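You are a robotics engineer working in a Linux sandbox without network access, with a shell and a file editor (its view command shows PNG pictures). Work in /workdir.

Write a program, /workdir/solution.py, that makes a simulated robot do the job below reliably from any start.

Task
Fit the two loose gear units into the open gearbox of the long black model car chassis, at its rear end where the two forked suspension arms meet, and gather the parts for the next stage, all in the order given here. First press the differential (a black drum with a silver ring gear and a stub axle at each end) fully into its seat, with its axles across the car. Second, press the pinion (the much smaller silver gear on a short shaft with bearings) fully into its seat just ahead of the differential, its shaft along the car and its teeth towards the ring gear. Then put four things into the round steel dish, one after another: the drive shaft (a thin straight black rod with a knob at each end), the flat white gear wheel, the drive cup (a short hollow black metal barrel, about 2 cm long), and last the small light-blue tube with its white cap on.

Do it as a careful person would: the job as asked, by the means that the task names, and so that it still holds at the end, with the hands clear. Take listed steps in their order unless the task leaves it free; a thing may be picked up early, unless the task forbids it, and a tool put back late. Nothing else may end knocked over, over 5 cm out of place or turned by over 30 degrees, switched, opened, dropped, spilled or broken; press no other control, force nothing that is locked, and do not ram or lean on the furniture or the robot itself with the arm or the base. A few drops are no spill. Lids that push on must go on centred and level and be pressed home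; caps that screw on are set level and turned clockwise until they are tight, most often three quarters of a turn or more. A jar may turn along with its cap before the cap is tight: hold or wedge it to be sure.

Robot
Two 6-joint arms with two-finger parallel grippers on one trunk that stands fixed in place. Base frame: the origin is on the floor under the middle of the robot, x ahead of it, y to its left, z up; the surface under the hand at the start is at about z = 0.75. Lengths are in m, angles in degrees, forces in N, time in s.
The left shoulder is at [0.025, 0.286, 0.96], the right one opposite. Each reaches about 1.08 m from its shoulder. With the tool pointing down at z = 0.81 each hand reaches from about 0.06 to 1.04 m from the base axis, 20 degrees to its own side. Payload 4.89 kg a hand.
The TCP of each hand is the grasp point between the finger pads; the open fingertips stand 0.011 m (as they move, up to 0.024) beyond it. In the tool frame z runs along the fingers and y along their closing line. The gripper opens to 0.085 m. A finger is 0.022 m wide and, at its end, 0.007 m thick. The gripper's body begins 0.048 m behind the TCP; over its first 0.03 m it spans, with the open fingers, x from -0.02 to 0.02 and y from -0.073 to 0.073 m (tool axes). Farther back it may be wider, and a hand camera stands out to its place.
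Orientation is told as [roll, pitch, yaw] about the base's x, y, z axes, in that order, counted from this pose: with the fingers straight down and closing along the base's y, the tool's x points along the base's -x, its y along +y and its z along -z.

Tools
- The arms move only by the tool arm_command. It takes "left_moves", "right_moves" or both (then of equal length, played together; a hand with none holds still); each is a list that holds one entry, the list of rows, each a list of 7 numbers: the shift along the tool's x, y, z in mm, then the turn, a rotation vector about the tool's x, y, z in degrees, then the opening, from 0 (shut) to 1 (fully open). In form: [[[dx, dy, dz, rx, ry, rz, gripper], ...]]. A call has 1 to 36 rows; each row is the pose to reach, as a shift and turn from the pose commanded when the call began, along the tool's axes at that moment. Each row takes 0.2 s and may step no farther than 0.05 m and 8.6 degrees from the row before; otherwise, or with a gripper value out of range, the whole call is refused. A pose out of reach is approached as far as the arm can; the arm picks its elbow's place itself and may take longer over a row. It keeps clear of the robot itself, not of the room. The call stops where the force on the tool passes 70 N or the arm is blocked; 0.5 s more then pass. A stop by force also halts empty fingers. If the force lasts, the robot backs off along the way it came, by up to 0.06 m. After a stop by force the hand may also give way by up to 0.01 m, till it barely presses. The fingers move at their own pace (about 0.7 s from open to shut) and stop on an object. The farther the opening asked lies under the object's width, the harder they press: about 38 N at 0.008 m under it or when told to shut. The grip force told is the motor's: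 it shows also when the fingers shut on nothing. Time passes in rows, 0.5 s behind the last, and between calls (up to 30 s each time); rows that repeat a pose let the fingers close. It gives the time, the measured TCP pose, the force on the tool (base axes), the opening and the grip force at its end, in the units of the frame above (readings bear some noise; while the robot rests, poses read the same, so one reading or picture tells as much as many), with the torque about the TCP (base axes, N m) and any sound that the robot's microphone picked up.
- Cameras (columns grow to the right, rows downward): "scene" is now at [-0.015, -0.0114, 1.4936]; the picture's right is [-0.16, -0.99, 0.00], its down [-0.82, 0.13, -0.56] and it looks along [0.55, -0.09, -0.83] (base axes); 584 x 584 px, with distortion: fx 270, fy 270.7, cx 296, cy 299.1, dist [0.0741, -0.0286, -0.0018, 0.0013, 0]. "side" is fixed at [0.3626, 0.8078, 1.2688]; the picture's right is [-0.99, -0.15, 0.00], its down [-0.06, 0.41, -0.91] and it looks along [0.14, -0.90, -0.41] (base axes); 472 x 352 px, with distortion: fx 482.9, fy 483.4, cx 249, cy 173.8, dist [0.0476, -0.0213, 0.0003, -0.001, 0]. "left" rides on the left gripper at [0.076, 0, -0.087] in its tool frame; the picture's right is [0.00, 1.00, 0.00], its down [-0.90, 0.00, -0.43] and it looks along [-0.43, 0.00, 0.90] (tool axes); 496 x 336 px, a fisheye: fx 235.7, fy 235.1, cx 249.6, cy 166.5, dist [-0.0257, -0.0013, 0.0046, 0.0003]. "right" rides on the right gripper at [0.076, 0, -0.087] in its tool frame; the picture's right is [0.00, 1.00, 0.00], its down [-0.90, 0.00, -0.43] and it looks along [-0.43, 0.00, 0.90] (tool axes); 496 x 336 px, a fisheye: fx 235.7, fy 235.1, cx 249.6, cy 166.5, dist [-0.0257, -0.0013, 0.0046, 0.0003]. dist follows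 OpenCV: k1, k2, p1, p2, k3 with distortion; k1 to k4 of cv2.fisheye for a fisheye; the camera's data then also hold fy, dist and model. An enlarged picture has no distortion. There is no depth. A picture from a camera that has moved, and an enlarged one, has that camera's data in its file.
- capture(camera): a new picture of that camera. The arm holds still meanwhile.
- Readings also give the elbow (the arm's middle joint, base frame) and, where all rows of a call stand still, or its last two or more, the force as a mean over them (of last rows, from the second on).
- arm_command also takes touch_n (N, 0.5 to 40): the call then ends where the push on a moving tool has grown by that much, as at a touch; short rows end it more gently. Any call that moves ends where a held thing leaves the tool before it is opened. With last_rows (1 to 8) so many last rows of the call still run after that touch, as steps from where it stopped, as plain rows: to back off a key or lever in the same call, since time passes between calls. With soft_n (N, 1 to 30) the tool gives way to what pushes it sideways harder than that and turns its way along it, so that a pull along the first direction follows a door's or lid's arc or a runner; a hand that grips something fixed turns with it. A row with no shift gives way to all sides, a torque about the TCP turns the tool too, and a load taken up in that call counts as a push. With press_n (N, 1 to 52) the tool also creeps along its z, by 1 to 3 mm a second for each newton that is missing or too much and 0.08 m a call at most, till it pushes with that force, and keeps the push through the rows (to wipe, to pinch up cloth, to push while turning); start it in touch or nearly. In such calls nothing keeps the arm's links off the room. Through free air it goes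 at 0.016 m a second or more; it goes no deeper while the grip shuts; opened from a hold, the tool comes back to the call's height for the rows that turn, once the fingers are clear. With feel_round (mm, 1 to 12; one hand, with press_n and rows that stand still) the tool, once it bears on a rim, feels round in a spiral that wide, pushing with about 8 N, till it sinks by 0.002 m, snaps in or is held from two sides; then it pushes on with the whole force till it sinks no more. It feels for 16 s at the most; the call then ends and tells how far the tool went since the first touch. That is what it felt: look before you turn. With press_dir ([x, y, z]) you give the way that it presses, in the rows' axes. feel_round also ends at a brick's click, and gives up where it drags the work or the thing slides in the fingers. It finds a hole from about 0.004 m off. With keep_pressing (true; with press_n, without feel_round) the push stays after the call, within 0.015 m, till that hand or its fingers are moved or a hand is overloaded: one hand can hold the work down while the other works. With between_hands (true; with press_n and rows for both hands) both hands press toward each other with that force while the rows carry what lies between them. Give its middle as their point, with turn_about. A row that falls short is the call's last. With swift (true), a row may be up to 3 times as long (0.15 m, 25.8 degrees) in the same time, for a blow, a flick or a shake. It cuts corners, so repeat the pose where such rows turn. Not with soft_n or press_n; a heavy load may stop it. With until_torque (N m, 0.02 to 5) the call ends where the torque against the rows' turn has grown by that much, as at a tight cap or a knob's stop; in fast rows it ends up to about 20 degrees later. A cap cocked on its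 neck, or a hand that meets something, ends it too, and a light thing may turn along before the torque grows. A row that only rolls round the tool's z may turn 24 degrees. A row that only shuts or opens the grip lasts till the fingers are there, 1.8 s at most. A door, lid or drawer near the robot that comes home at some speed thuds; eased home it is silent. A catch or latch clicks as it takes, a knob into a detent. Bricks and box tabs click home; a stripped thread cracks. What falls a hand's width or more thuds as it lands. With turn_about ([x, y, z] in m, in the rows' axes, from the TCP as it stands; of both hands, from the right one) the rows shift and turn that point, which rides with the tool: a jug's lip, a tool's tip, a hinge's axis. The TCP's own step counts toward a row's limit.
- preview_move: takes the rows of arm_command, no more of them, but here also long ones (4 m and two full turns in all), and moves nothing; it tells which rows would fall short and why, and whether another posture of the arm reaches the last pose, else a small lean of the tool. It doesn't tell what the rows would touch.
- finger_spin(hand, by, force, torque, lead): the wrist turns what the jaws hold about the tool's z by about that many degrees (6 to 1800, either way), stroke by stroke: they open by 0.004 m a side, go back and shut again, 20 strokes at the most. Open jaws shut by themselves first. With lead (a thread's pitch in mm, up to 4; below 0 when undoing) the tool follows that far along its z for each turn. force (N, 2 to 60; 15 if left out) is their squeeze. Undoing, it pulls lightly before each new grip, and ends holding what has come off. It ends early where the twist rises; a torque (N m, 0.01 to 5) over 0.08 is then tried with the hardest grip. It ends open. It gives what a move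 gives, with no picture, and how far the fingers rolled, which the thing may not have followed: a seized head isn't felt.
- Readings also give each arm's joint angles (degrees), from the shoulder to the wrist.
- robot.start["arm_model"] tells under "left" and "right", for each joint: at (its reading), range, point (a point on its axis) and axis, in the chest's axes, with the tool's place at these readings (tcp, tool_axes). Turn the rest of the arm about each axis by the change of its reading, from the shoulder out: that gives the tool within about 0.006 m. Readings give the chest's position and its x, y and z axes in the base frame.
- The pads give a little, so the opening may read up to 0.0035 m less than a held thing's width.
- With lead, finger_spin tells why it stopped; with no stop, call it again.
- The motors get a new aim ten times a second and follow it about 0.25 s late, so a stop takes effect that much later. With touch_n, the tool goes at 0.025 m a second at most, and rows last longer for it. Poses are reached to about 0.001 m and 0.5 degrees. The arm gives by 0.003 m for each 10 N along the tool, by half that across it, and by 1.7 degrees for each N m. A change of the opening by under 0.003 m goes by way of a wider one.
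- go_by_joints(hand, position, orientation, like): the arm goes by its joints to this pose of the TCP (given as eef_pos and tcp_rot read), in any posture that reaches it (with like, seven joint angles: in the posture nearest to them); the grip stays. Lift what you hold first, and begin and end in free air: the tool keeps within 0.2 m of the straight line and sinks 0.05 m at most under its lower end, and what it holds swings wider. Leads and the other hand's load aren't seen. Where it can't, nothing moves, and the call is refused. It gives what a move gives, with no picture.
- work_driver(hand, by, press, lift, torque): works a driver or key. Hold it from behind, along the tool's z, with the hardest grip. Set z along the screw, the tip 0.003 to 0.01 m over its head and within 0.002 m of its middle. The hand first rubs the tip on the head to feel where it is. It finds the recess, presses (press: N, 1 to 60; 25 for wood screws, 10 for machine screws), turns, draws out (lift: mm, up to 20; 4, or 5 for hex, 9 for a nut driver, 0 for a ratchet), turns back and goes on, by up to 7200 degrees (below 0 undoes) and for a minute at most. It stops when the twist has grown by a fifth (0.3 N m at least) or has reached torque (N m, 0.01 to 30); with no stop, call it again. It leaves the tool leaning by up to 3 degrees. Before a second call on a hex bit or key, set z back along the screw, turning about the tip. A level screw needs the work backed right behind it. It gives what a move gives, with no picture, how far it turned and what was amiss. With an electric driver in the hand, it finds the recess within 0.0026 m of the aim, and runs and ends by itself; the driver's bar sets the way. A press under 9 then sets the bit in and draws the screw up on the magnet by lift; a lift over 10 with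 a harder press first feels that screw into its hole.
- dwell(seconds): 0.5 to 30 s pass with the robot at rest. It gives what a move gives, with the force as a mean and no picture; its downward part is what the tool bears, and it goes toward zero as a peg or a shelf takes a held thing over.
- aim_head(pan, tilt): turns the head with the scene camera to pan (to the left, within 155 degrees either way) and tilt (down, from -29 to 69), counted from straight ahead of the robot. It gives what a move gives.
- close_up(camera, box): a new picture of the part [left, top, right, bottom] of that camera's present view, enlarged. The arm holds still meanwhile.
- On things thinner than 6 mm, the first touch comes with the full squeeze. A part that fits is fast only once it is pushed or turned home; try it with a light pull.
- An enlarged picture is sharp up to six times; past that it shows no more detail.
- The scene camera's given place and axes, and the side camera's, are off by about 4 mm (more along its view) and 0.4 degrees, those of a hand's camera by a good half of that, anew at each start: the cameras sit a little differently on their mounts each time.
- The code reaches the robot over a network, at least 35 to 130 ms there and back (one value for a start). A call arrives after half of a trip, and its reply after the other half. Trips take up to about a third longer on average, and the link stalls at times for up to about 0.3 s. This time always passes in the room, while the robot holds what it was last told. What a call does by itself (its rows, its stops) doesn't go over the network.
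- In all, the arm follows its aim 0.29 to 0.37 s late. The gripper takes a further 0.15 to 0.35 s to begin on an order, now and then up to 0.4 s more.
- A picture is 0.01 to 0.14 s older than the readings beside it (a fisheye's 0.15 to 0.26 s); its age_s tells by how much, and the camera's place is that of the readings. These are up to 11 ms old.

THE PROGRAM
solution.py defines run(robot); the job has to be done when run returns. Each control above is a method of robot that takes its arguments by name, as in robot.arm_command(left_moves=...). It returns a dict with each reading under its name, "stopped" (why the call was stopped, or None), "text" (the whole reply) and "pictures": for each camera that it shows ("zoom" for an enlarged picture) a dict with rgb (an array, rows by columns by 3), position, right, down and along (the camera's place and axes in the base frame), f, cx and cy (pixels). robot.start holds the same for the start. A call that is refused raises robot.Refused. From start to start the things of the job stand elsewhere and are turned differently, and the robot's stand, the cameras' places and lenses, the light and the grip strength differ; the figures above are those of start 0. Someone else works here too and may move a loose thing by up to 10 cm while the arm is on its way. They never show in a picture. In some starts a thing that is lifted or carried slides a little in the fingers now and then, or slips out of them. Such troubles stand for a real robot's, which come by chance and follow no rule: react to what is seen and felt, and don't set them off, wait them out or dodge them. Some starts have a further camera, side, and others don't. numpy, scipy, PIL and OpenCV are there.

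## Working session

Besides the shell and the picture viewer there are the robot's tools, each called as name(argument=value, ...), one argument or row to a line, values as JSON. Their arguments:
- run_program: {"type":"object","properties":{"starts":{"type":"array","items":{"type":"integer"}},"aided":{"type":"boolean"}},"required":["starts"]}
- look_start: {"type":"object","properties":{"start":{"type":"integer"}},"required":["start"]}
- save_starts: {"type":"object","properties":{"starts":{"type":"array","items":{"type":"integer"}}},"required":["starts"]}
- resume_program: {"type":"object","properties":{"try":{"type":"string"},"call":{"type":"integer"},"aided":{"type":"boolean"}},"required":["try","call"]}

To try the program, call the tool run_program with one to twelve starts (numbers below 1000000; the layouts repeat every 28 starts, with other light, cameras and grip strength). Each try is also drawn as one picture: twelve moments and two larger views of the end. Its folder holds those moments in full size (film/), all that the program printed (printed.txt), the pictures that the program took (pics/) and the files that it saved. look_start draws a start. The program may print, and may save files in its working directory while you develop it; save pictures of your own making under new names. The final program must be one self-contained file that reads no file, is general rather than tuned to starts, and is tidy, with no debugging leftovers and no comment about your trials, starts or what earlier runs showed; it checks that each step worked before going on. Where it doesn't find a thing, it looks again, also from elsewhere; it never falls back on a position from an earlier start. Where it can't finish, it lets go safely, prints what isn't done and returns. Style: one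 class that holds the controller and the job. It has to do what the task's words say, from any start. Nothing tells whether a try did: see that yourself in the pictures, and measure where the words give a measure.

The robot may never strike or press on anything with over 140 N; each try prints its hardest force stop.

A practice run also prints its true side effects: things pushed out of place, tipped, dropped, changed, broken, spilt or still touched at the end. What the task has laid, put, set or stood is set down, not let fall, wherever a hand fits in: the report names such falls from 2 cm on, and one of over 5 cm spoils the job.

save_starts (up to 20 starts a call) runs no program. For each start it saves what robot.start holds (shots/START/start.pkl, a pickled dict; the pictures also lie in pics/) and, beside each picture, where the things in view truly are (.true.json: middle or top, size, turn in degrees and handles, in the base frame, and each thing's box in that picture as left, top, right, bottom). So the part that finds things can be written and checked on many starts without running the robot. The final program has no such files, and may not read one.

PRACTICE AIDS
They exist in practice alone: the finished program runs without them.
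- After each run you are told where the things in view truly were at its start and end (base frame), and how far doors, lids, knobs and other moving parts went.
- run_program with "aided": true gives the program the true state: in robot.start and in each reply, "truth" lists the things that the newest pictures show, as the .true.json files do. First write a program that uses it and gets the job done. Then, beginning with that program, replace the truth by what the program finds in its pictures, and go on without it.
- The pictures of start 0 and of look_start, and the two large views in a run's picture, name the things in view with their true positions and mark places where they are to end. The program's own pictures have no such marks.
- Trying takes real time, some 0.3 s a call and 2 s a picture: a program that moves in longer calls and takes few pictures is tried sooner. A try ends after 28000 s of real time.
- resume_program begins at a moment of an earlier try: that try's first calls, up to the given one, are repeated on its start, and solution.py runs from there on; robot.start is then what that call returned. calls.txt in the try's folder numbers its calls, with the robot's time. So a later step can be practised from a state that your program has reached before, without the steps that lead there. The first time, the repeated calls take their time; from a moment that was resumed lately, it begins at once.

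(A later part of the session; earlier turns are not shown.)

```bash
cd /workdir; mkdir -p dev; cat > dev/lst.py <<'E'
import json,glob,pickle
for s in range(28):
    T={}
    for f in glob.glob(f'shots/{s}/pics/*.true.json'):
        for t in json.load(open(f))['things']: T[t['name']]=t
    if not T: continue
    d=pickle.load(open(f'shots/{s}/start.pkl','rb'))
    print('==',s,list(d['pictures']),d['left_eef_pos'],d['right_eef_pos'],d['head pan, tilt'],d['chest position'])
    for n in sorted(T):
        t=T[n]
        if s<2 or n in('model car chassis','drive shaft','steel parts dish','spur gear','drive cup','thread lock tube','pinion in its bearings') or 'diff' in n:
            print('  ',n,{k:v for k,v in t.items() if k not in('name','box') and (s<2 or k in('centre','yaw','tilt'))})
E
python3 dev/lst.py
```

```text
== 0 ['scene', 'right', 'left', 'side'] [0.5858, 0.1451, 1.0398] [0.6417, -0.3386, 1.0003] [-9.2, 55.9] [-0.0001, -0.0002, 0.96]
   2 mm black hex key {'centre': [0.7, 0.025, 0.751], 'size': [0.053, 0.018, 0.002], 'yaw': -102.0, 'tilt': 0, 'foot_top_z': [0.75, 0.752]}
   drive cup {'centre': [0.804, 0.082, 0.756], 'size': [0.012, 0.012, 0.018], 'yaw': 47.0, 'tilt': 90, 'foot_top_z': [0.748, 0.765]}
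   drive shaft {'centre': [0.475, -0.185, 0.753], 'size': [0.064, 0.01, 0.006], 'yaw': -40.0, 'tilt': 0, 'foot_top_z': [0.75, 0.756]}
   gearbox cover {'centre': [0.738, -0.232, 0.761], 'size': [0.083, 0.106, 0.022], 'yaw': 176.0, 'tilt': 0, 'foot_top_z': [0.75, 0.773]}
   hub carrier {'centre': [0.568, -0.514, 0.766], 'size': [0.02, 0.046, 0.033], 'yaw': -70.0, 'tilt': 0, 'foot_top_z': [0.75, 0.783]}
   model car chassis {'centre': [0.893, -0.221, 0.766], 'size': [0.185, 0.508, 0.032], 'yaw': -179.0, 'tilt': 0, 'foot_top_z': [0.75, 0.782]}
   model rear wing {'centre': [0.74, -0.45, 0.781], 'size': [0.11, 0.052, 0.062], 'yaw': -6.0, 'tilt': 0, 'foot_top_z': [0.75, 0.812]}
   pinion in its bearings {'centre': [0.6, 0.0, 0.756], 'size': [0.011, 0.009, 0.011], 'yaw': 180.0, 'tilt': 0, 'foot_top_z': [0.75, 0.761]}
   pinion shaft {'centre': [0.6, 0.001, 0.756], 'moves': 'turns', 'axis': [0.0, -1.0, 0.0], 'pivot': [0.6, -0.016, 0.756], 'now': -0.0, 'shut_open': [0.0, 360.0]}
   small screwdriver {'centre': [0.635, 0.264, 0.758], 'size': [0.148, 0.019, 0.017], 'yaw': 7.0, 'tilt': 0, 'foot_top_z': [0.75, 0.767]}
   spur gear {'centre': [0.379, -0.231, 0.752], 'size': [0.024, 0.024, 0.005], 'yaw': 68.0, 'tilt': 0, 'foot_top_z': [0.75, 0.755]}
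   steel parts dish {'centre': [0.486, -0.037, 0.76], 'size': [0.104, 0.101, 0.021], 'yaw': 52.0, 'tilt': 0, 'foot_top_z': [0.75, 0.771]}
   thread lock tube {'centre': [0.729, 0.188, 0.756], 'size': [0.022, 0.014, 0.07], 'yaw': 39.0, 'tilt': 86, 'foot_top_z': [0.744, 0.769]}
   wheel nut {'centre': [0.565, -0.56, 0.78], 'size': [0.008, 0.009, 0.005], 'yaw': -120.0, 'tilt': 0, 'foot_top_z': [0.777, 0.782]}
   white cap {'centre': [0.71, 0.211, 0.758], 'size': [0.009, 0.01, 0.017], 'yaw': 39.0, 'tilt': 86, 'foot_top_z': [0.752, 0.765]}
== 1 ['scene', 'right', 'left', 'side'] [0.5332, 0.1737, 1.0729] [0.5419, -0.3046, 1.0383] [-8.3, 55.2] [-0.0001, 0.0, 0.9599]
   3 mm silver hex key {'centre': [0.612, 0.309, 0.751], 'size': [0.065, 0.023, 0.003], 'yaw': -10.0, 'tilt': 0, 'foot_top_z': [0.75, 0.753]}
   crown gear {'centre': [0.617, -0.1, 0.765], 'handles': [[0.611, -0.1, 0.775]], 'moves': 'turns', 'axis': [-0.96, 0.0, -0.29], 'pivot': [0.614, -0.1, 0.764], 'now': -0.0, 'shut_open': [0.0, 360.0]}
   differential {'centre': [0.614, -0.1, 0.764], 'size': [0.036, 0.012, 0.012], 'yaw': 180.0, 'tilt': 17, 'foot_top_z': [0.753, 0.775]}
   drive cup {'centre': [0.804, 0.082, 0.756], 'size': [0.012, 0.012, 0.018], 'yaw': 47.0, 'tilt': 90, 'foot_top_z': [0.748, 0.765]}
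   drive shaft {'centre': [0.472, -0.268, 0.753], 'size': [0.064, 0.01, 0.006], 'yaw': -33.0, 'tilt': 0, 'foot_top_z': [0.75, 0.756]}
   gearbox cover {'centre': [0.738, -0.232, 0.761], 'size': [0.083, 0.106, 0.022], 'yaw': 176.0, 'tilt': 0, 'foot_top_z': [0.75, 0.773]}
   hub carrier {'centre': [0.567, -0.561, 0.766], 'size': [0.02, 0.046, 0.033], 'yaw': -120.0, 'tilt': 0, 'foot_top_z': [0.75, 0.783]}
   model car chassis {'centre': [0.893, -0.221, 0.766], 'size': [0.185, 0.508, 0.032], 'yaw': -179.0, 'tilt': 0, 'foot_top_z': [0.75, 0.782]}
   model rear wing {'centre': [0.74, -0.45, 0.781], 'size': [0.11, 0.052, 0.062], 'yaw': -6.0, 'tilt': 0, 'foot_top_z': [0.75, 0.812]}
   pinion shaft {'centre': [0.6, 0.001, 0.756], 'moves': 'turns', 'axis': [0.0, -1.0, 0.0], 'pivot': [0.6, -0.015, 0.756], 'now': -0.0, 'shut_open': [0.0, 360.0]}
   small screwdriver {'centre': [0.635, 0.264, 0.758], 'size': [0.148, 0.019, 0.017], 'yaw': 7.0, 'tilt': 0, 'foot_top_z': [0.75, 0.767]}
   spur gear {'centre': [0.331, -0.192, 0.752], 'size': [0.024, 0.024, 0.005], 'yaw': 63.0, 'tilt': 0, 'foot_top_z': [0.75, 0.755]}
   steel parts dish {'centre': [0.376, -0.036, 0.76], 'size': [0.104, 0.101, 0.021], 'yaw': 151.0, 'tilt': 0, 'foot_top_z': [0.75, 0.771]}
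   thread lock tube {'centre': [0.729, 0.188, 0.756], 'size': [0.022, 0.014, 0.07], 'yaw': 39.0, 'tilt': 86, 'foot_top_z': [0.744, 0.769]}
   white cap {'centre': [0.71, 0.211, 0.758], 'size': [0.009, 0.01, 0.017], 'yaw': 39.0, 'tilt': 86, 'foot_top_z': [0.752, 0.765]}
== 2 ['scene', 'right', 'left', 'side'] [0.6186, 0.2595, 1.0446] [0.5204, -0.2082, 1.0446] [1.4, 59.9] [-0.0, 0.0003, 0.96]
   differential {'centre': [0.564, -0.05, 0.764], 'yaw': 180.0, 'tilt': 17}
   drive cup {'centre': [0.754, 0.132, 0.756], 'yaw': 47.0, 'tilt': 90}
   drive shaft {'centre': [0.42, -0.168, 0.753], 'yaw': -69.0, 'tilt': 0}
   model car chassis {'centre': [0.843, -0.171, 0.766], 'yaw': -179.0, 'tilt': 0}
   spur gear {'centre': [0.37, -0.245, 0.752], 'yaw': -170.0, 'tilt': 0}
   steel parts dish {'centre': [0.405, 0.006, 0.76], 'yaw': -167.0, 'tilt': 0}
   thread lock tube {'centre': [0.679, 0.238, 0.756], 'yaw': 39.0, 'tilt': 86}
== 3 ['scene', 'right', 'left', 'side'] [0.6405, 0.2002, 1.0101] [0.4978, -0.3268, 0.9951] [-16.3, 46.2] [-0.0001, 0.0001, 0.9597]
   drive cup {'centre': [0.804, 0.082, 0.756], 'yaw': 47.0, 'tilt': 90}
   drive shaft {'centre': [0.518, -0.308, 0.753], 'yaw': 30.0, 'tilt': 0}
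   model car chassis {'centre': [0.893, -0.221, 0.766], 'yaw': -179.0, 'tilt': 0}
   pinion in its bearings {'centre': [0.6, 0.0, 0.756], 'yaw': -180.0, 'tilt': 0}
   spur gear {'centre': [0.344, -0.269, 0.752], 'yaw': -37.0, 'tilt': 0}
   steel parts dish {'centre': [0.437, -0.084, 0.76], 'yaw': 90.0, 'tilt': 0}
   thread lock tube {'centre': [0.729, 0.188, 0.756], 'yaw': 39.0, 'tilt': 86}
== 4 ['scene', 'right', 'left', 'side'] [0.5363, 0.1634, 1.0539] [0.6521, -0.2288, 1.0513] [-8.9, 60.4] [0.0002, 0.0001, 0.96]
   drive cup {'centre': [0.754, 0.132, 0.756], 'yaw': 47.0, 'tilt': 90}
   drive shaft {'centre': [0.426, -0.194, 0.753], 'yaw': -95.0, 'tilt': 0}
   model car chassis {'centre': [0.843, -0.171, 0.766], 'yaw': -179.0, 'tilt': 0}
   pinion in its bearings {'centre': [0.55, 0.05, 0.756], 'yaw': 180.0, 'tilt': 0}
   spur gear {'centre': [0.367, -0.22, 0.752], 'yaw': -103.0, 'tilt': 0}
   steel parts dish {'centre': [0.412, 0.085, 0.76], 'yaw': -140.0, 'tilt': 0}
   thread lock tube {'centre': [0.679, 0.238, 0.756], 'yaw': 39.0, 'tilt': 86}
== 5 ['scene', 'right', 'left', 'side'] [0.522, 0.2052, 1.0665] [0.5568, -0.3163, 1.0332] [-1.0, 48.0] [0.0, 0.0002, 0.96]
   drive cup {'centre': [0.804, 0.082, 0.756], 'yaw': 47.0, 'tilt': 90}
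   drive shaft {'centre': [0.519, -0.268, 0.753], 'yaw': -166.0, 'tilt': 0}
   model car chassis {'centre': [0.893, -0.221, 0.766], 'yaw': -179.0, 'tilt': 0}
   spur gear {'centre': [0.341, -0.242, 0.752], 'yaw': 33.0, 'tilt': 0}
   steel parts dish {'centre': [0.437, 0.041, 0.76], 'yaw': 57.0, 'tilt': 0}
   thread lock tube {'centre': [0.729, 0.188, 0.756], 'yaw': 39.0, 'tilt': 86}
== 6 ['scene', 'right', 'left', 'side'] [0.5384, 0.156, 1.0332] [0.5378, -0.3334, 1.0476] [-8.0, 46.2] [0.0, -0.0, 0.96]
   drive cup {'centre': [0.804, 0.082, 0.756], 'yaw': 47.0, 'tilt': 90}
   drive shaft {'centre': [0.495, -0.163, 0.753], 'yaw': -34.0, 'tilt': 0}
   model car chassis {'centre': [0.893, -0.221, 0.766], 'yaw': -179.0, 'tilt': 0}
   spur gear {'centre': [0.424, -0.192, 0.752], 'yaw': 164.0, 'tilt': 0}
   steel parts dish {'centre': [0.494, 0.062, 0.76], 'yaw': -158.0, 'tilt': 0}
   thread lock tube {'centre': [0.729, 0.188, 0.756], 'yaw': 39.0, 'tilt': 86}
== 7 ['scene', 'right', 'left', 'side'] [0.6435, 0.2817, 1.06] [0.6443, -0.2857, 1.0529] [-1.6, 46.0] [0.0, -0.0002, 0.9598]
   drive cup {'centre': [0.754, 0.132, 0.756], 'yaw': 47.0, 'tilt': 90}
   drive shaft {'centre': [0.387, -0.112, 0.753], 'yaw': -24.0, 'tilt': 0}
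   model car chassis {'centre': [0.843, -0.171, 0.766], 'yaw': -179.0, 'tilt': 0}
   spur gear {'centre': [0.36, -0.231, 0.752], 'yaw': 116.0, 'tilt': 0}
   steel parts dish {'centre': [0.453, -0.011, 0.76], 'yaw': 72.0, 'tilt': 0}
   thread lock tube {'centre': [0.679, 0.238, 0.756], 'yaw': 39.0, 'tilt': 86}
== 8 ['scene', 'right', 'left', 'side'] [0.6501, 0.2189, 1.0213] [0.6889, -0.365, 1.0647] [-3.2, 59.6] [-0.0001, -0.0001, 0.9602]
   drive cup {'centre': [0.754, 0.032, 0.756], 'yaw': 47.0, 'tilt': 90}
   drive shaft {'centre': [0.419, -0.193, 0.753], 'yaw': 128.0, 'tilt': 0}
   model car chassis {'centre': [0.843, -0.271, 0.766], 'yaw': -179.0, 'tilt': 0}
   spur gear {'centre': [0.261, -0.242, 0.752], 'yaw': -12.0, 'tilt': 0}
   steel parts dish {'centre': [0.451, -0.01, 0.76], 'yaw': -23.0, 'tilt': 0}
   thread lock tube {'centre': [0.679, 0.138, 0.756], 'yaw': 39.0, 'tilt': 86}
== 9 ['scene', 'right', 'left', 'side'] [0.5466, 0.1242, 1.0189] [0.5337, -0.2995, 1.0685] [-7.6, 56.5] [-0.0, 0.0001, 0.96]
   differential {'centre': [0.614, -0.15, 0.764], 'yaw': 180.0, 'tilt': 17}
   drive cup {'centre': [0.804, 0.032, 0.756], 'yaw': 47.0, 'tilt': 90}
   drive shaft {'centre': [0.494, -0.22, 0.753], 'yaw': -174.0, 'tilt': 0}
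   model car chassis {'centre': [0.893, -0.271, 0.766], 'yaw': -179.0, 'tilt': 0}
   spur gear {'centre': [0.42, -0.237, 0.752], 'yaw': -84.0, 'tilt': 0}
   steel parts dish {'centre': [0.499, -0.025, 0.76], 'yaw': -102.0, 'tilt': 0}
   thread lock tube {'centre': [0.729, 0.138, 0.756], 'yaw': 39.0, 'tilt': 86}
== 10 ['scene', 'right', 'left', 'side'] [0.6573, 0.267, 1.0643] [0.5977, -0.2217, 1.0689] [4.3, 50.4] [0.0001, -0.0001, 0.9599]
   differential {'centre': [0.564, -0.05, 0.764], 'yaw': 180.0, 'tilt': 17}
   drive cup {'centre': [0.754, 0.132, 0.756], 'yaw': 47.0, 'tilt': 90}
   drive shaft {'centre': [0.433, -0.164, 0.753], 'yaw': -172.0, 'tilt': 0}
   model car chassis {'centre': [0.843, -0.171, 0.766], 'yaw': -179.0, 'tilt': 0}
   spur gear {'centre': [0.403, -0.237, 0.752], 'yaw': -141.0, 'tilt': 0}
   steel parts dish {'centre': [0.444, 0.025, 0.76], 'yaw': 40.0, 'tilt': 0}
   thread lock tube {'centre': [0.679, 0.238, 0.756], 'yaw': 39.0, 'tilt': 86}
== 11 ['scene', 'right', 'left', 'side'] [0.5999, 0.1188, 0.9846] [0.6252, -0.3891, 1.0146] [-11.7, 42.1] [0.0001, 0.0, 0.96]
   drive cup {'centre': [0.804, 0.032, 0.756], 'yaw': 47.0, 'tilt': 90}
   drive shaft {'centre': [0.483, -0.195, 0.753], 'yaw': 45.0, 'tilt': 0}
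   model car chassis {'centre': [0.893, -0.271, 0.766], 'yaw': -179.0, 'tilt': 0}
   pinion in its bearings {'centre': [0.6, -0.05, 0.756], 'yaw': 180.0, 'tilt': 0}
   spur gear {'centre': [0.404, -0.292, 0.752], 'yaw': -95.0, 'tilt': 0}
   steel parts dish {'centre': [0.507, -0.033, 0.76], 'yaw': -70.0, 'tilt': 0}
   thread lock tube {'centre': [0.729, 0.138, 0.756], 'yaw': 39.0, 'tilt': 86}
== 12 ['scene', 'right', 'left', 'side'] [0.5446, 0.1333, 1.0025] [0.7176, -0.37, 0.9837] [-9.1, 48.9] [-0.0, 0.0001, 0.9601]
   drive cup {'centre': [0.804, 0.082, 0.756], 'yaw': 47.0, 'tilt': 90}
   drive shaft {'centre': [0.468, -0.26, 0.753], 'yaw': 68.0, 'tilt': 0}
   model car chassis {'centre': [0.893, -0.221, 0.766], 'yaw': -179.0, 'tilt': 0}
   pinion in its bearings {'centre': [0.6, 0.0, 0.756], 'yaw': 180.0, 'tilt': 0}
   spur gear {'centre': [0.38, -0.209, 0.752], 'yaw': -83.0, 'tilt': 0}
   steel parts dish {'centre': [0.429, 0.04, 0.76], 'yaw': -88.0, 'tilt': 0}
   thread lock tube {'centre': [0.729, 0.188, 0.756], 'yaw': 39.0, 'tilt': 86}
== 13 ['scene', 'right', 'left', 'side'] [0.5829, 0.2831, 0.9928] [0.5791, -0.2213, 1.0385] [-4.7, 55.9] [0.0, 0.0, 0.9599]
   differential {'centre': [0.564, -0.05, 0.764], 'yaw': 180.0, 'tilt': 17}
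   drive cup {'centre': [0.754, 0.132, 0.756], 'yaw': 47.0, 'tilt': 90}
   drive shaft {'centre': [0.452, -0.233, 0.753], 'yaw': -59.0, 'tilt': 0}
   model car chassis {'centre': [0.843, -0.171, 0.766], 'yaw': -179.0, 'tilt': 0}
   spur gear {'centre': [0.283, -0.225, 0.752], 'yaw': -130.0, 'tilt': 0}
   steel parts dish {'centre': [0.411, 0.002, 0.76], 'yaw': 46.0, 'tilt': 0}
   thread lock tube {'centre': [0.679, 0.238, 0.756], 'yaw': 39.0, 'tilt': 86}
== 14 ['scene', 'right', 'left', 'side'] [0.5232, 0.2009, 1.0885] [0.6802, -0.331, 1.0411] [-1.4, 55.2] [0.0001, -0.0001, 0.9601]
   differential {'centre': [0.614, -0.1, 0.764], 'yaw': 180.0, 'tilt': 17}
   drive cup {'centre': [0.804, 0.082, 0.756], 'yaw': 47.0, 'tilt': 90}
   drive shaft {'centre': [0.423, -0.25, 0.753], 'yaw': 35.0, 'tilt': 0}
   model car chassis {'centre': [0.893, -0.221, 0.766], 'yaw': -179.0, 'tilt': 0}
   spur gear {'centre': [0.346, -0.26, 0.752], 'yaw': 179.0, 'tilt': 0}
   steel parts dish {'centre': [0.396, -0.037, 0.76], 'yaw': -2.0, 'tilt': 0}
   thread lock tube {'centre': [0.729, 0.188, 0.756], 'yaw': 39.0, 'tilt': 86}
== 15 ['scene', 'right', 'left', 'side'] [0.6155, 0.1438, 0.9953] [0.6283, -0.32, 0.9874] [-16.0, 60.7] [0.0001, -0.0001, 0.96]
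   drive cup {'centre': [0.754, 0.082, 0.756], 'yaw': 47.0, 'tilt': 90}
   drive shaft {'centre': [0.404, -0.205, 0.753], 'yaw': -171.0, 'tilt': 0}
   model car chassis {'centre': [0.843, -0.221, 0.766], 'yaw': -179.0, 'tilt': 0}
   pinion in its bearings {'centre': [0.55, 0.0, 0.756], 'yaw': 180.0, 'tilt': 0}
   spur gear {'centre': [0.293, -0.27, 0.752], 'yaw': -162.0, 'tilt': 0}
   steel parts dish {'centre': [0.417, -0.04, 0.76], 'yaw': -68.0, 'tilt': 0}
   thread lock tube {'centre': [0.679, 0.188, 0.756], 'yaw': 39.0, 'tilt': 86}
== 16 ['scene', 'right', 'left', 'side'] [0.5416, 0.1437, 1.0527] [0.6333, -0.4539, 1.0899] [-11.5, 47.4] [-0.0001, 0.0001, 0.96]
   drive cup {'centre': [0.804, 0.082, 0.756], 'yaw': 47.0, 'tilt': 90}
   drive shaft {'centre': [0.472, -0.312, 0.753], 'yaw': 38.0, 'tilt': 0}
   model car chassis {'centre': [0.893, -0.221, 0.766], 'yaw': -179.0, 'tilt': 0}
   pinion in its bearings {'centre': [0.6, 0.0, 0.756], 'yaw': 180.0, 'tilt': 0}
   spur gear {'centre': [0.34, -0.243, 0.752], 'yaw': -162.0, 'tilt': 0}
   steel parts dish {'centre': [0.375, -0.063, 0.76], 'yaw': 147.0, 'tilt': 0}
   thread lock tube {'centre': [0.729, 0.188, 0.756], 'yaw': 39.0, 'tilt': 86}
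== 17 ['scene', 'right', 'left', 'side'] [0.7062, 0.351, 1.0069] [0.6421, -0.3104, 1.0214] [-8.5, 50.2] [-0.0001, -0.0, 0.96]
   drive cup {'centre': [0.804, 0.132, 0.756], 'yaw': 47.0, 'tilt': 90}
   drive shaft {'centre': [0.353, -0.113, 0.753], 'yaw': -12.0, 'tilt': 0}
   model car chassis {'centre': [0.893, -0.171, 0.766], 'yaw': -179.0, 'tilt': 0}
   spur gear {'centre': [0.319, -0.188, 0.752], 'yaw': -152.0, 'tilt': 0}
   steel parts dish {'centre': [0.438, -0.009, 0.76], 'yaw': 53.0, 'tilt': 0}
   thread lock tube {'centre': [0.729, 0.238, 0.756], 'yaw': 39.0, 'tilt': 86}
== 18 ['scene', 'right', 'left', 'side'] [0.531, 0.1796, 1.0793] [0.6783, -0.3636, 1.0249] [-3.5, 57.2] [0.0, -0.0, 0.96]
   drive cup {'centre': [0.754, 0.082, 0.756], 'yaw': 47.0, 'tilt': 90}
   drive shaft {'centre': [0.4, -0.274, 0.753], 'yaw': -147.0, 'tilt': 0}
   model car chassis {'centre': [0.843, -0.221, 0.766], 'yaw': -179.0, 'tilt': 0}
   spur gear {'centre': [0.325, -0.186, 0.752], 'yaw': -167.0, 'tilt': 0}
   steel parts dish {'centre': [0.414, 0.028, 0.76], 'yaw': -79.0, 'tilt': 0}
   thread lock tube {'centre': [0.679, 0.188, 0.756], 'yaw': 39.0, 'tilt': 86}
== 19 ['scene', 'right', 'left', 'side'] [0.5417, 0.1428, 1.0332] [0.7053, -0.3609, 1.0046] [-13.8, 42.6] [-0.0, 0.0, 0.96]
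   drive cup {'centre': [0.754, 0.082, 0.756], 'yaw': 47.0, 'tilt': 90}
   drive shaft {'centre': [0.42, -0.284, 0.753], 'yaw': 145.0, 'tilt': 0}
   model car chassis {'centre': [0.843, -0.221, 0.766], 'yaw': -179.0, 'tilt': 0}
   pinion in its bearings {'centre': [0.55, 0.0, 0.756], 'yaw': 180.0, 'tilt': 0}
   spur gear {'centre': [0.341, -0.293, 0.752], 'yaw': -40.0, 'tilt': 0}
   steel parts dish {'centre': [0.44, -0.059, 0.76], 'yaw': 14.0, 'tilt': 0}
   thread lock tube {'centre': [0.679, 0.188, 0.756], 'yaw': 39.0, 'tilt': 86}
== 20 ['scene', 'right', 'left', 'side'] [0.6632, 0.1706, 0.997] [0.5178, -0.3645, 1.0189] [-5.8, 44.5] [0.0001, 0.0, 0.9599]
   drive cup {'centre': [0.754, 0.082, 0.756], 'yaw': 47.0, 'tilt': 90}
   drive shaft {'centre': [0.451, -0.288, 0.753], 'yaw': -48.0, 'tilt': 0}
   model car chassis {'centre': [0.843, -0.221, 0.766], 'yaw': -179.0, 'tilt': 0}
   spur gear {'centre': [0.399, -0.231, 0.752], 'yaw': -136.0, 'tilt': 0}
   steel parts dish {'centre': [0.44, -0.064, 0.76], 'yaw': -42.0, 'tilt': 0}
   thread lock tube {'centre': [0.679, 0.188, 0.756], 'yaw': 39.0, 'tilt': 86}
== 21 ['scene', 'right', 'left', 'side'] [0.5892, 0.1809, 1.0834] [0.485, -0.2813, 1.0701] [2.5, 50.6] [-0.0001, -0.0002, 0.96]
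   differential {'centre': [0.614, -0.1, 0.764], 'yaw': 180.0, 'tilt': 17}
   drive cup {'centre': [0.804, 0.082, 0.756], 'yaw': 47.0, 'tilt': 90}
   drive shaft {'centre': [0.494, -0.151, 0.753], 'yaw': -4.0, 'tilt': 0}
   model car chassis {'centre': [0.893, -0.221, 0.766], 'yaw': -179.0, 'tilt': 0}
   spur gear {'centre': [0.398, -0.238, 0.752], 'yaw': 108.0, 'tilt': 0}
   steel parts dish {'centre': [0.49, -0.038, 0.76], 'yaw': -106.0, 'tilt': 0}
   thread lock tube {'centre': [0.729, 0.188, 0.756], 'yaw': 39.0, 'tilt': 86}
== 22 ['scene', 'right', 'left', 'side'] [0.6703, 0.2416, 1.0078] [0.5865, -0.2186, 1.0401] [5.0, 47.1] [0.0, -0.0, 0.9599]
   differential {'centre': [0.664, -0.05, 0.764], 'yaw': 180.0, 'tilt': 17}
   drive cup {'centre': [0.854, 0.132, 0.756], 'yaw': 47.0, 'tilt': 90}
   drive shaft {'centre': [0.47, -0.136, 0.753], 'yaw': -34.0, 'tilt': 0}
   model car chassis {'centre': [0.943, -0.171, 0.766], 'yaw': -179.0, 'tilt': 0}
   pinion in its bearings {'centre': [0.65, 0.05, 0.756], 'yaw': 180.0, 'tilt': 0}
   spur gear {'centre': [0.45, -0.262, 0.752], 'yaw': 117.0, 'tilt': 0}
   steel parts dish {'centre': [0.525, -0.004, 0.76], 'yaw': -160.0, 'tilt': 0}
   thread lock tube {'centre': [0.779, 0.238, 0.756], 'yaw': 39.0, 'tilt': 86}
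== 23 ['scene', 'right', 'left', 'side'] [0.5481, 0.1167, 1.0631] [0.5621, -0.3602, 1.0425] [-12.4, 49.3] [-0.0001, -0.0, 0.9602]
   drive cup {'centre': [0.804, 0.032, 0.756], 'yaw': 47.0, 'tilt': 90}
   drive shaft {'centre': [0.504, -0.285, 0.753], 'yaw': 165.0, 'tilt': 0}
   model car chassis {'centre': [0.893, -0.271, 0.766], 'yaw': -179.0, 'tilt': 0}
   pinion in its bearings {'centre': [0.6, -0.05, 0.756], 'yaw': 180.0, 'tilt': 0}
   spur gear {'centre': [0.375, -0.316, 0.752], 'yaw': 27.0, 'tilt': 0}
   steel parts dish {'centre': [0.419, -0.074, 0.76], 'yaw': -64.0, 'tilt': 0}
   thread lock tube {'centre': [0.729, 0.138, 0.756], 'yaw': 39.0, 'tilt': 86}
== 24 ['scene', 'right', 'left', 'side'] [0.5319, 0.1769, 1.0529] [0.6777, -0.42, 0.9999] [-7.9, 53.5] [0.0001, 0.0001, 0.9601]
   drive cup {'centre': [0.804, 0.032, 0.756], 'yaw': 47.0, 'tilt': 90}
   drive shaft {'centre': [0.474, -0.322, 0.753], 'yaw': 52.0, 'tilt': 0}
   model car chassis {'centre': [0.893, -0.271, 0.766], 'yaw': -179.0, 'tilt': 0}
   spur gear {'centre': [0.382, -0.224, 0.752], 'yaw': 25.0, 'tilt': 0}
   steel parts dish {'centre': [0.452, -0.028, 0.76], 'yaw': -168.0, 'tilt': 0}
   thread lock tube {'centre': [0.729, 0.138, 0.756], 'yaw': 39.0, 'tilt': 86}
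== 25 ['scene', 'right', 'left', 'side'] [0.5454, 0.129, 1.0865] [0.6392, -0.3981, 1.0516] [-1.8, 56.5] [0.0, -0.0001, 0.9599]
   drive cup {'centre': [0.804, 0.082, 0.756], 'yaw': 47.0, 'tilt': 90}
   drive shaft {'centre': [0.399, -0.255, 0.753], 'yaw': 164.0, 'tilt': 0}
   model car chassis {'centre': [0.893, -0.221, 0.766], 'yaw': -179.0, 'tilt': 0}
   spur gear {'centre': [0.351, -0.202, 0.752], 'yaw': -134.0, 'tilt': 0}
   steel parts dish {'centre': [0.463, -0.053, 0.76], 'yaw': -63.0, 'tilt': 0}
   thread lock tube {'centre': [0.729, 0.188, 0.756], 'yaw': 39.0, 'tilt': 86}
== 26 ['scene', 'right', 'left', 'side'] [0.5179, 0.2144, 1.083] [0.5953, -0.2604, 1.0447] [0.5, 44.7] [0.0001, 0.0001, 0.9599]
   differential {'centre': [0.564, -0.05, 0.764], 'yaw': 180.0, 'tilt': 17}
   drive cup {'centre': [0.754, 0.132, 0.756], 'yaw': 47.0, 'tilt': 90}
   drive shaft {'centre': [0.45, -0.093, 0.753], 'yaw': 38.0, 'tilt': 0}
   model car chassis {'centre': [0.877, -0.193, 0.766], 'yaw': 176.0, 'tilt': 0}
   pinion in its bearings {'centre': [0.55, 0.05, 0.756], 'yaw': 180.0, 'tilt': 0}
   spur gear {'centre': [0.334, -0.147, 0.752], 'yaw': -157.0, 'tilt': 0}
   steel parts dish {'centre': [0.392, 0.071, 0.76], 'yaw': 148.0, 'tilt': 0}
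   thread lock tube {'centre': [0.679, 0.238, 0.756], 'yaw': 39.0, 'tilt': 86}
== 27 ['scene', 'right', 'left', 'side'] [0.6898, 0.2174, 0.9993] [0.6246, -0.3432, 1.0086] [-10.3, 48.6] [-0.0002, -0.0, 0.9601]
   drive cup {'centre': [0.754, 0.082, 0.756], 'yaw': 47.0, 'tilt': 90}
   drive shaft {'centre': [0.468, -0.317, 0.753], 'yaw': 52.0, 'tilt': 0}
   model car chassis {'centre': [0.843, -0.221, 0.766], 'yaw': -179.0, 'tilt': 0}
   spur gear {'centre': [0.302, -0.241, 0.752], 'yaw': -154.0, 'tilt': 0}
   steel parts dish {'centre': [0.443, -0.025, 0.76], 'yaw': -76.0, 'tilt': 0}
   thread lock tube {'centre': [0.679, 0.188, 0.756], 'yaw': 39.0, 'tilt': 86}
```

```bash
cd /workdir; mkdir -p v; python3 -c "
import cv2,numpy as np
for c in ['left','right','side','scene']:
    im=cv2.imread(f'shots/0/pics/000_{c}.png')
    cv2.imwrite(f'v/s0_{c}.png',cv2.resize(im,None,fx=2.5,fy=2.5,interpolation=cv2.INTER_CUBIC))
"; cat shots/0/pics/000_scene.true.json
```

```text
{"time_s": 0.0, "things": [{"name": "model car chassis", "centre": [0.893, -0.221, 0.766], "size": [0.185, 0.508, 0.032], "yaw": -179.0, "tilt": 0, "foot_top_z": [0.75, 0.782], "box": [249, 196, 373, 234]}, {"name": "drive shaft", "centre": [0.475, -0.185, 0.753], "size": [0.064, 0.01, 0.006], "yaw": -40.0, "tilt": 0, "foot_top_z": [0.75, 0.756], "box": [319, 290, 329, 305]}, {"name": "steel parts dish", "centre": [0.486, -0.037, 0.76], "size": [0.104, 0.101, 0.021], "yaw": 52.0, "tilt": 0, "foot_top_z": [0.75, 0.771], "box": [263, 285, 295, 313]}, {"name": "spur gear", "centre": [0.379, -0.231, 0.752], "size": [0.024, 0.024, 0.005], "yaw": 68.0, "tilt": 0, "foot_top_z": [0.75, 0.755], "box": [341, 317, 350, 325]}, {"name": "drive cup", "centre": [0.804, 0.082, 0.756], "size": [0.012, 0.012, 0.018], "yaw": 47.0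, "tilt": 90, "foot_top_z": [0.748, 0.765]}, {"name": "thread lock tube", "centre": [0.729, 0.188, 0.756], "size": [0.022, 0.014, 0.07], "yaw": 39.0, "tilt": 86, "foot_top_z": [0.744, 0.769], "box": [205, 247, 220, 259]}, {"name": "model rear wing", "centre": [0.74, -0.45, 0.781], "size": [0.11, 0.052, 0.062], "yaw": -6.0, "tilt": 0, "foot_top_z": [0.75, 0.812], "box": [367, 211, 392, 244]}, {"name": "gearbox cover", "centre": [0.738, -0.232, 0.761], "size": [0.083, 0.106, 0.022], "yaw": 176.0, "tilt": 0, "foot_top_z": [0.75, 0.773], "box": [307, 233, 336, 249]}, {"name": "wheel nut", "centre": [0.565, -0.515, 0.78], "size": [0.008, 0.009, 0.005], "yaw": -70.0, "tilt": 0, "foot_top_z": [0.777, 0.782]}, {"name": "small screwdriver", "centre": [0.635, 0.264, 0.758], "size": [0.148, 0.019, 0.017], "yaw": 7.0, "tilt": 0, "foot_top_z": [0.75, 0.767], "box": [184, 260, 191, 294]}, {"name": "hub carrier", "centre": [0.568, -0.514, 0.766], "size": [0.02, 0.046, 0.033], "yaw": -70.0, "tilt": 0, "foot_top_z": [0.75, 0.783], "box": [405, 259, 416, 269]}, {"name": "white cap", "centre": [0.71, 0.211, 0.758], "size": [0.009, 0.01, 0.017], "yaw": 39.0, "tilt": 86, "foot_top_z": [0.752, 0.765]}, {"name": "pinion shaft", "centre": [0.6, 0.001, 0.756], "moves": "turns", "axis": [0.0, -1.0, 0.0], "pivot": [0.6, -0.016, 0.756], "now": -0.0, "shut_open": [0.0, 360.0]}, {"name": "pinion in its bearings", "centre": [0.6, 0.0, 0.756], "size": [0.011, 0.009, 0.011], "yaw": 180.0, "tilt": 0, "foot_top_z": [0.75, 0.761]}, {"name": "wheel nut", "centre": [0.565, -0.56, 0.78], "size": [0.008, 0.009, 0.005], "yaw": -120.0, "tilt": 0, "foot_top_z": [0.777, 0.782]}, {"name": "2 mm black hex key", "centre": [0.7, 0.025, 0.751], "size": [0.053, 0.018, 0.002], "yaw": -102.0, "tilt": 0, "foot_top_z": [0.75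, 0.752]}]}
```

View /workdir/v/s0_left.png

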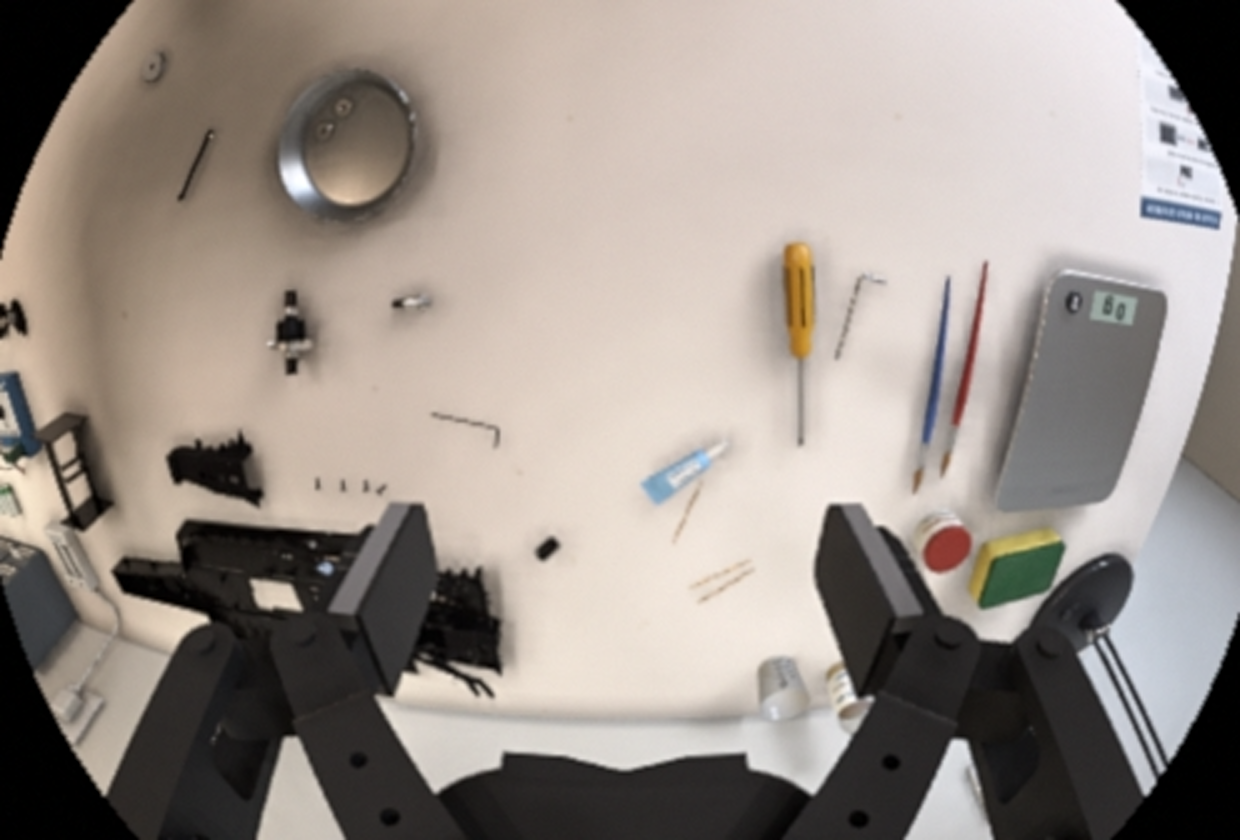

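View /workdir/v/s0_side.png

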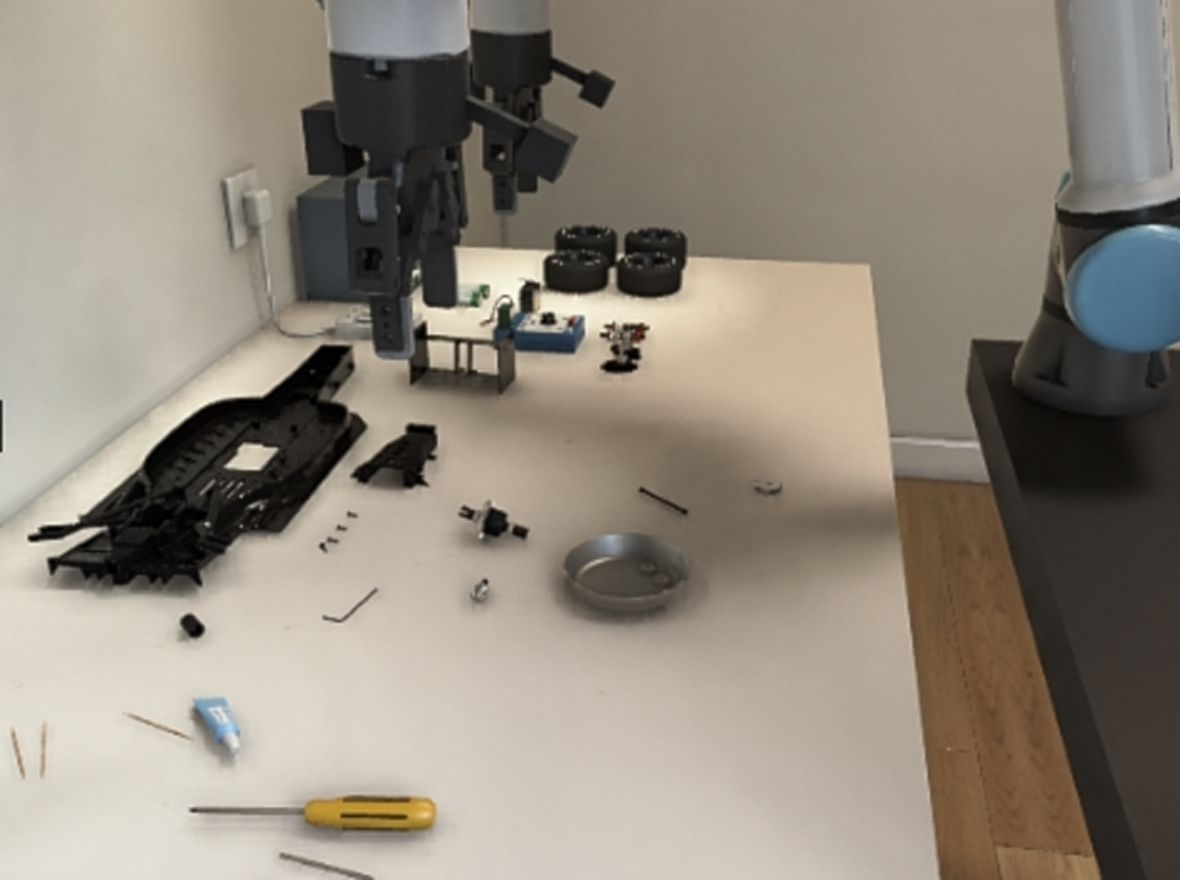

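```bash
cd /workdir; cat > dev/base.py <<'E'
import numpy as np, cv2, pickle, json
from scipy.spatial.transform import Rotation as Rot
R0=np.diag([-1.,1.,-1.])
def rpy2R(r): return Rot.from_euler('xyz',r,degrees=True).as_matrix()@R0
def R2rpy(R): return Rot.from_matrix(R@R0.T).as_euler('xyz',degrees=True)
def project(pic,P):
    P=np.asarray(P,float); d=P-np.asarray(pic['position'])
    x=d@np.asarray(pic['right']); y=d@np.asarray(pic['down']); z=d@np.asarray(pic['along'])
    f=pic['f']; fy=pic.get('fy',f) or f; k=pic.get('dist'); m=pic.get('model')
    if m=='fisheye':
        r=np.hypot(x,y)+1e-12; th=np.arctan2(r,z); t2=th*th
        s=th*(1+t2*(k[0]+t2*(k[1]+t2*(k[2]+t2*k[3]))))/r; u=x*s; v=y*s
    else:
        u=x/z; v=y/z
        if k is not None and m=='radial':
            r2=u*u+v*v; g=1+r2*(k[0]+r2*(k[1]+r2*k[4]))
            u,v=u*g+2*k[2]*u*v+k[3]*(r2+2*u*u), v*g+k[2]*(r2+2*v*v)+2*k[3]*u*v
    return np.stack([f*u+pic['cx'],fy*v+pic['cy']],-1)
class B:
    def __init__(s,robot):
        s.r=robot; s.last=robot.start; s.grip={h:min(1,robot.start[h+'_width']/0.085) for h in('left','right')}; s.n=0
    def pose(s,h): return np.array(s.last[h+'_eef_pos']),rpy2R(s.last[h+'_tcp_rot'])
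    def cmd(s,h,rows,**kw):
        s.last=s.r.arm_command(**{h+'_moves':[[[float(v) for v in r] for r in rows]]},**kw); return s.last
    def move(s,h,p,R=None,grip=None,step=0.04,turn=8,**kw):
        if grip is not None: s.grip[h]=grip
        while True:
            p0,Ra=s.pose(h); Rb=Ra if R is None else R
            d=Ra.T@(np.asarray(p)-p0); w=Rot.from_matrix(Ra.T@Rb).as_rotvec(degrees=True)
            n=max(1,int(np.ceil(max(np.linalg.norm(d)/step,np.linalg.norm(w)/turn))))
            rows=[[*(d*1000*i/n),*(w*i/n),s.grip[h]] for i in range(1,min(n,36)+1)]
            o=s.cmd(h,rows,**kw)
            if n<=36 or o['stopped']: return o
    def save(s,name,pic):
        pickle.dump({'pic':pic,'read':{k:v for k,v in s.last.items() if k!='pictures'}},open(name+'.pkl','wb'))
        cv2.imwrite(name+'.png',pic['rgb'][...,::-1])
    def cap(s,c,name=None):
        o=s.r.capture(camera=c); pic=o['pictures'][c]; s.truth=o.get('truth')
        if name: s.save(name,pic)
        return pic
    def zoom(s,c,pic,P,half,name=None):
        u,v=project(pic,P); H,W=pic['rgb'].shape[:2]
        hx,hy=(half,half) if np.isscalar(half) else half
        u=min(max(u,hx),W-hx); v=min(max(v,hy),H-hy)
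        o=s.r.close_up(camera=c,box=[int(u-hx),int(v-hy),int(u+hx),int(v+hy)]); z=o['pictures']['zoom']; s.truth=o.get('truth')
        if name: s.save(name,z)
        return z
E
cat > dev/e1.py <<'E'
def run(robot):
    b=B(robot)
    print(robot.start.get('truth'))
    G=np.array([0.889,-0.035,0.77])
    b.move('right',[0.5,-0.45,1.0])
    for i,(yaw,z) in enumerate([(0,0.85),(-90,0.85),(90,0.85),(0,0.82)]):
        o=b.move('left',[G[0],G[1],z],rpy2R([0,0,yaw]))
        print(o['text'],list(o['pictures']))
        p=b.cap('left',f'g{i}')
        print(b.truth)
        z=b.zoom('left',p,G,70,f'g{i}z')
        print({k:(v if k!='rgb' else v.shape) for k,v in z.items()})
        z=b.zoom('left',p,G,40,f'g{i}zz')
        print({k:(v if k!='rgb' else v.shape) for k,v in z.items()})
    for nm,P in [('d',[0.614,-0.1,0.764]),('p',[0.6,0,0.756])]:
        for i,yaw in enumerate([0,-90]):
            o=b.move('left',[P[0],P[1],0.82],rpy2R([0,0,yaw]))
            p=b.cap('left',f'{nm}{i}')
            print(b.truth)
            z=b.zoom('left',p,P,70 if nm=='d' else 35,f'{nm}{i}z')
E
cat dev/base.py dev/e1.py > solution.py
```

```text
(no output)
```

run_program(
  starts=[0],
  aided=true,
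)

```text
start 0: the program ran to its end; ended at 21 s after 29 calls; force stops 0; side effects: none; picture: runs/003_start0/film.png
truly, at the start (base frame, m): model car chassis middle [0.893, -0.221, 0.766], turned -179.0 degrees; drive shaft middle [0.475, -0.185, 0.753], turned -40.0 degrees; steel parts dish middle [0.486, -0.037, 0.76], turned 52.0 degrees; spur gear middle [0.379, -0.231, 0.752], turned 68.0 degrees; drive cup middle [0.804, 0.082, 0.756], turned 47.0 degrees; thread lock tube middle [0.729, 0.188, 0.756], turned 39.0 degrees; model rear wing middle [0.74, -0.45, 0.781], turned -6.0 degrees; gearbox cover middle [0.738, -0.232, 0.761], turned 176.0 degrees; wheel nut middle [0.565, -0.515, 0.78], turned -70.0 degrees; small screwdriver middle [0.635, 0.264, 0.758], turned 7.0 degrees; hub carrier middle [0.568, -0.514, 0.766], turned -70.0 degrees; white cap middle [0.71, 0.211, 0.758], turned 39.0 degrees; pinion shaft middle [0.6, 0.001, 0.756], turned to -0.0 degrees (shut 0.0, open 360.0); pinion in its bearings middle [0.6, 0.0, 0.756], turned 180.0 degrees; wheel nut middle [0.565, -0.56, 0.78], turned -120.0 degrees; 2 mm black hex key middle [0.7, 0.025, 0.751], turned -102.0 degrees
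truly, at the end (base frame, m): model car chassis middle [0.893, -0.221, 0.766], turned -179.0 degrees; drive shaft middle [0.475, -0.185, 0.753], turned -40.0 degrees; steel parts dish middle [0.486, -0.037, 0.76], turned 52.0 degrees; spur gear middle [0.379, -0.231, 0.752], turned 68.0 degrees; drive cup middle [0.804, 0.082, 0.756], turned 47.0 degrees; thread lock tube middle [0.729, 0.188, 0.756], turned 39.0 degrees; pinion in its bearings middle [0.6, 0.0, 0.756], turned 180.0 degrees; pinion shaft middle [0.6, 0.001, 0.756], turned to -0.0 degrees (shut 0.0, open 360.0); crown gear middle [0.617, -0.1, 0.765], turned to -0.0 degrees (shut 0.0, open 360.0); differential middle [0.614, -0.1, 0.764], turned 180.0 degrees; 2 mm black hex key middle [0.7, 0.025, 0.751], turned -102.0 degrees; steel washer middle [0.473, -0.06, 0.755], turned 92.0 degrees; steel washer middle [0.458, -0.044, 0.755], turned 52.0 degrees; black screw middle [0.753, -0.053, 0.752], turned 130.0 degrees; black screw middle [0.75, -0.067, 0.752], turned 176.0 degrees; white cap middle [0.71, 0.211, 0.758], turned 39.0 degrees
truly, parts that move: pinion shaft turns from 0 (shut) to 360 (open) degrees: -0 at the start, -0 to -0 on the way, -0 at the end; tester switch slides from 0 (shut) to 10 (open) mm: 0 at the start, 0 to 0 on the way, 0 at the end; shock absorber rod slides from 0 (shut) to 11 (open) mm: -0 at the start, -0 to -0 on the way, -0 at the end; tester knob turns from 0 (shut) to 135 (open) degrees: 45 at the start, 45 to 45 on the way, 45 at the end; right suspension arm turns from 0 (shut) to 22 (open) degrees: -0 at the start, -0 to -0 on the way, -0 at the end; left suspension arm turns from 0 (shut) to 22 (open) degrees: -0 at the start, -0 to -0 on the way, -0 at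 the end; crown gear turns from 0 (shut) to 360 (open) degrees: -0 at the start, -0 to -0 on the way, -0 at the end
ze': [0.02, 0.046, 0.033], 'yaw': -70.0, 'tilt': 0, 'foot_top_z': [0.75, 0.783]}]
[{'name': 'model car chassis', 'centre': [0.893, -0.221, 0.766], 'size': [0.185, 0.508, 0.032], 'yaw': -179.0, 'tilt': 0, 'foot_top_z': [0.75, 0.782]}, {'name': 'drive shaft', 'centre': [0.475, -0.185, 0.753], 'size': [0.064, 0.01, 0.006], 'yaw': -40.0, 'tilt': 0, 'foot_top_z': [0.75, 0.756]}, {'name': 'steel parts dish', 'centre': [0.486, -0.037, 0.76], 'size': [0.104, 0.101, 0.021], 'yaw': 52.0, 'tilt': 0, 'foot_top_z': [0.75, 0.771]}, {'name': 'spur gear', 'centre': [0.379, -0.231, 0.752], 'size': [0.024, 0.024, 0.005], 'yaw': 68.0, 'tilt': 0, 'foot_top_z': [0.75, 0.755]}, {'name': 'drive cup', 'centre': [0.804, 0.082, 0.756], 'size': [0.012, 0.012, 0.018], 'yaw': 47.0, 'tilt': 90, 'foot_top_z': [0.748, 0.765]}, {'name': 'thread lock tube', 'centre': [0.729, 0.188, 0.756], 'size': [0.022, 0.014, 0.07], 'yaw': 39.0, 'tilt': 86, 'foot_top_z': [0.744, 0.769]}, {'name': 'pinion in its bearings', 'centre': [0.6, 0.0, 0.756], 'size': [0.011, 0.009, 0.011], 'yaw': 180.0, 'tilt': 0, 'foot_top_z': [0.75, 0.761]}, {'name': 'pinion shaft', 'centre': [0.6, 0.001, 0.756], 'moves': 'turns', 'axis': [0.0, -1.0, 0.0], 'pivot': [0.6, -0.016, 0.756], 'now': -0.0, 'shut_open': [0.0, 360.0]}, {'name': 'crown gear', 'centre': [0.617, -0.1, 0.765], 'handles': [[0.611, -0.1, 0.775]], 'moves': 'turns', 'axis': [-0.96, 0.0, -0.29], 'pivot': [0.614, -0.1, 0.764], 'now': -0.0, 'shut_open': [0.0, 360.0]}, {'name': 'differential', 'centre': [0.614, -0.1, 0.764], 'size': [0.036, 0.012, 0.012], 'yaw': 180.0, 'tilt': 17, 'foot_top_z': [0.753, 0.775]}, {'name': '2 mm black hex key', 'centre': [0.7, 0.025,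 0.751], 'size': [0.053, 0.018, 0.002], 'yaw': -102.0, 'tilt': 0, 'foot_top_z': [0.75, 0.752]}, {'name': 'steel washer', 'centre': [0.473, -0.06, 0.755], 'size': [0.011, 0.013, 0.001], 'yaw': 92.0, 'tilt': 0, 'foot_top_z': [0.754, 0.755]}, {'name': 'steel washer', 'centre': [0.458, -0.044, 0.755], 'size': [0.011, 0.013, 0.001], 'yaw': 52.0, 'tilt': 0, 'foot_top_z': [0.754, 0.755]}, {'name': 'black screw', 'centre': [0.753, -0.053, 0.752], 'size': [0.006, 0.006, 0.009], 'yaw': 130.0, 'tilt': 81, 'foot_top_z': [0.749, 0.755]}, {'name': 'black screw', 'centre': [0.75, -0.067, 0.752], 'size': [0.006, 0.006, 0.009], 'yaw': 176.0, 'tilt': 81, 'foot_top_z': [0.749, 0.755]}, {'name': 'white cap', 'centre': [0.71, 0.211, 0.758], 'size': [0.009, 0.01, 0.017], 'yaw': 39.0, 'tilt': 86, 'foot_top_z': [0.752, 0.765]}]
```

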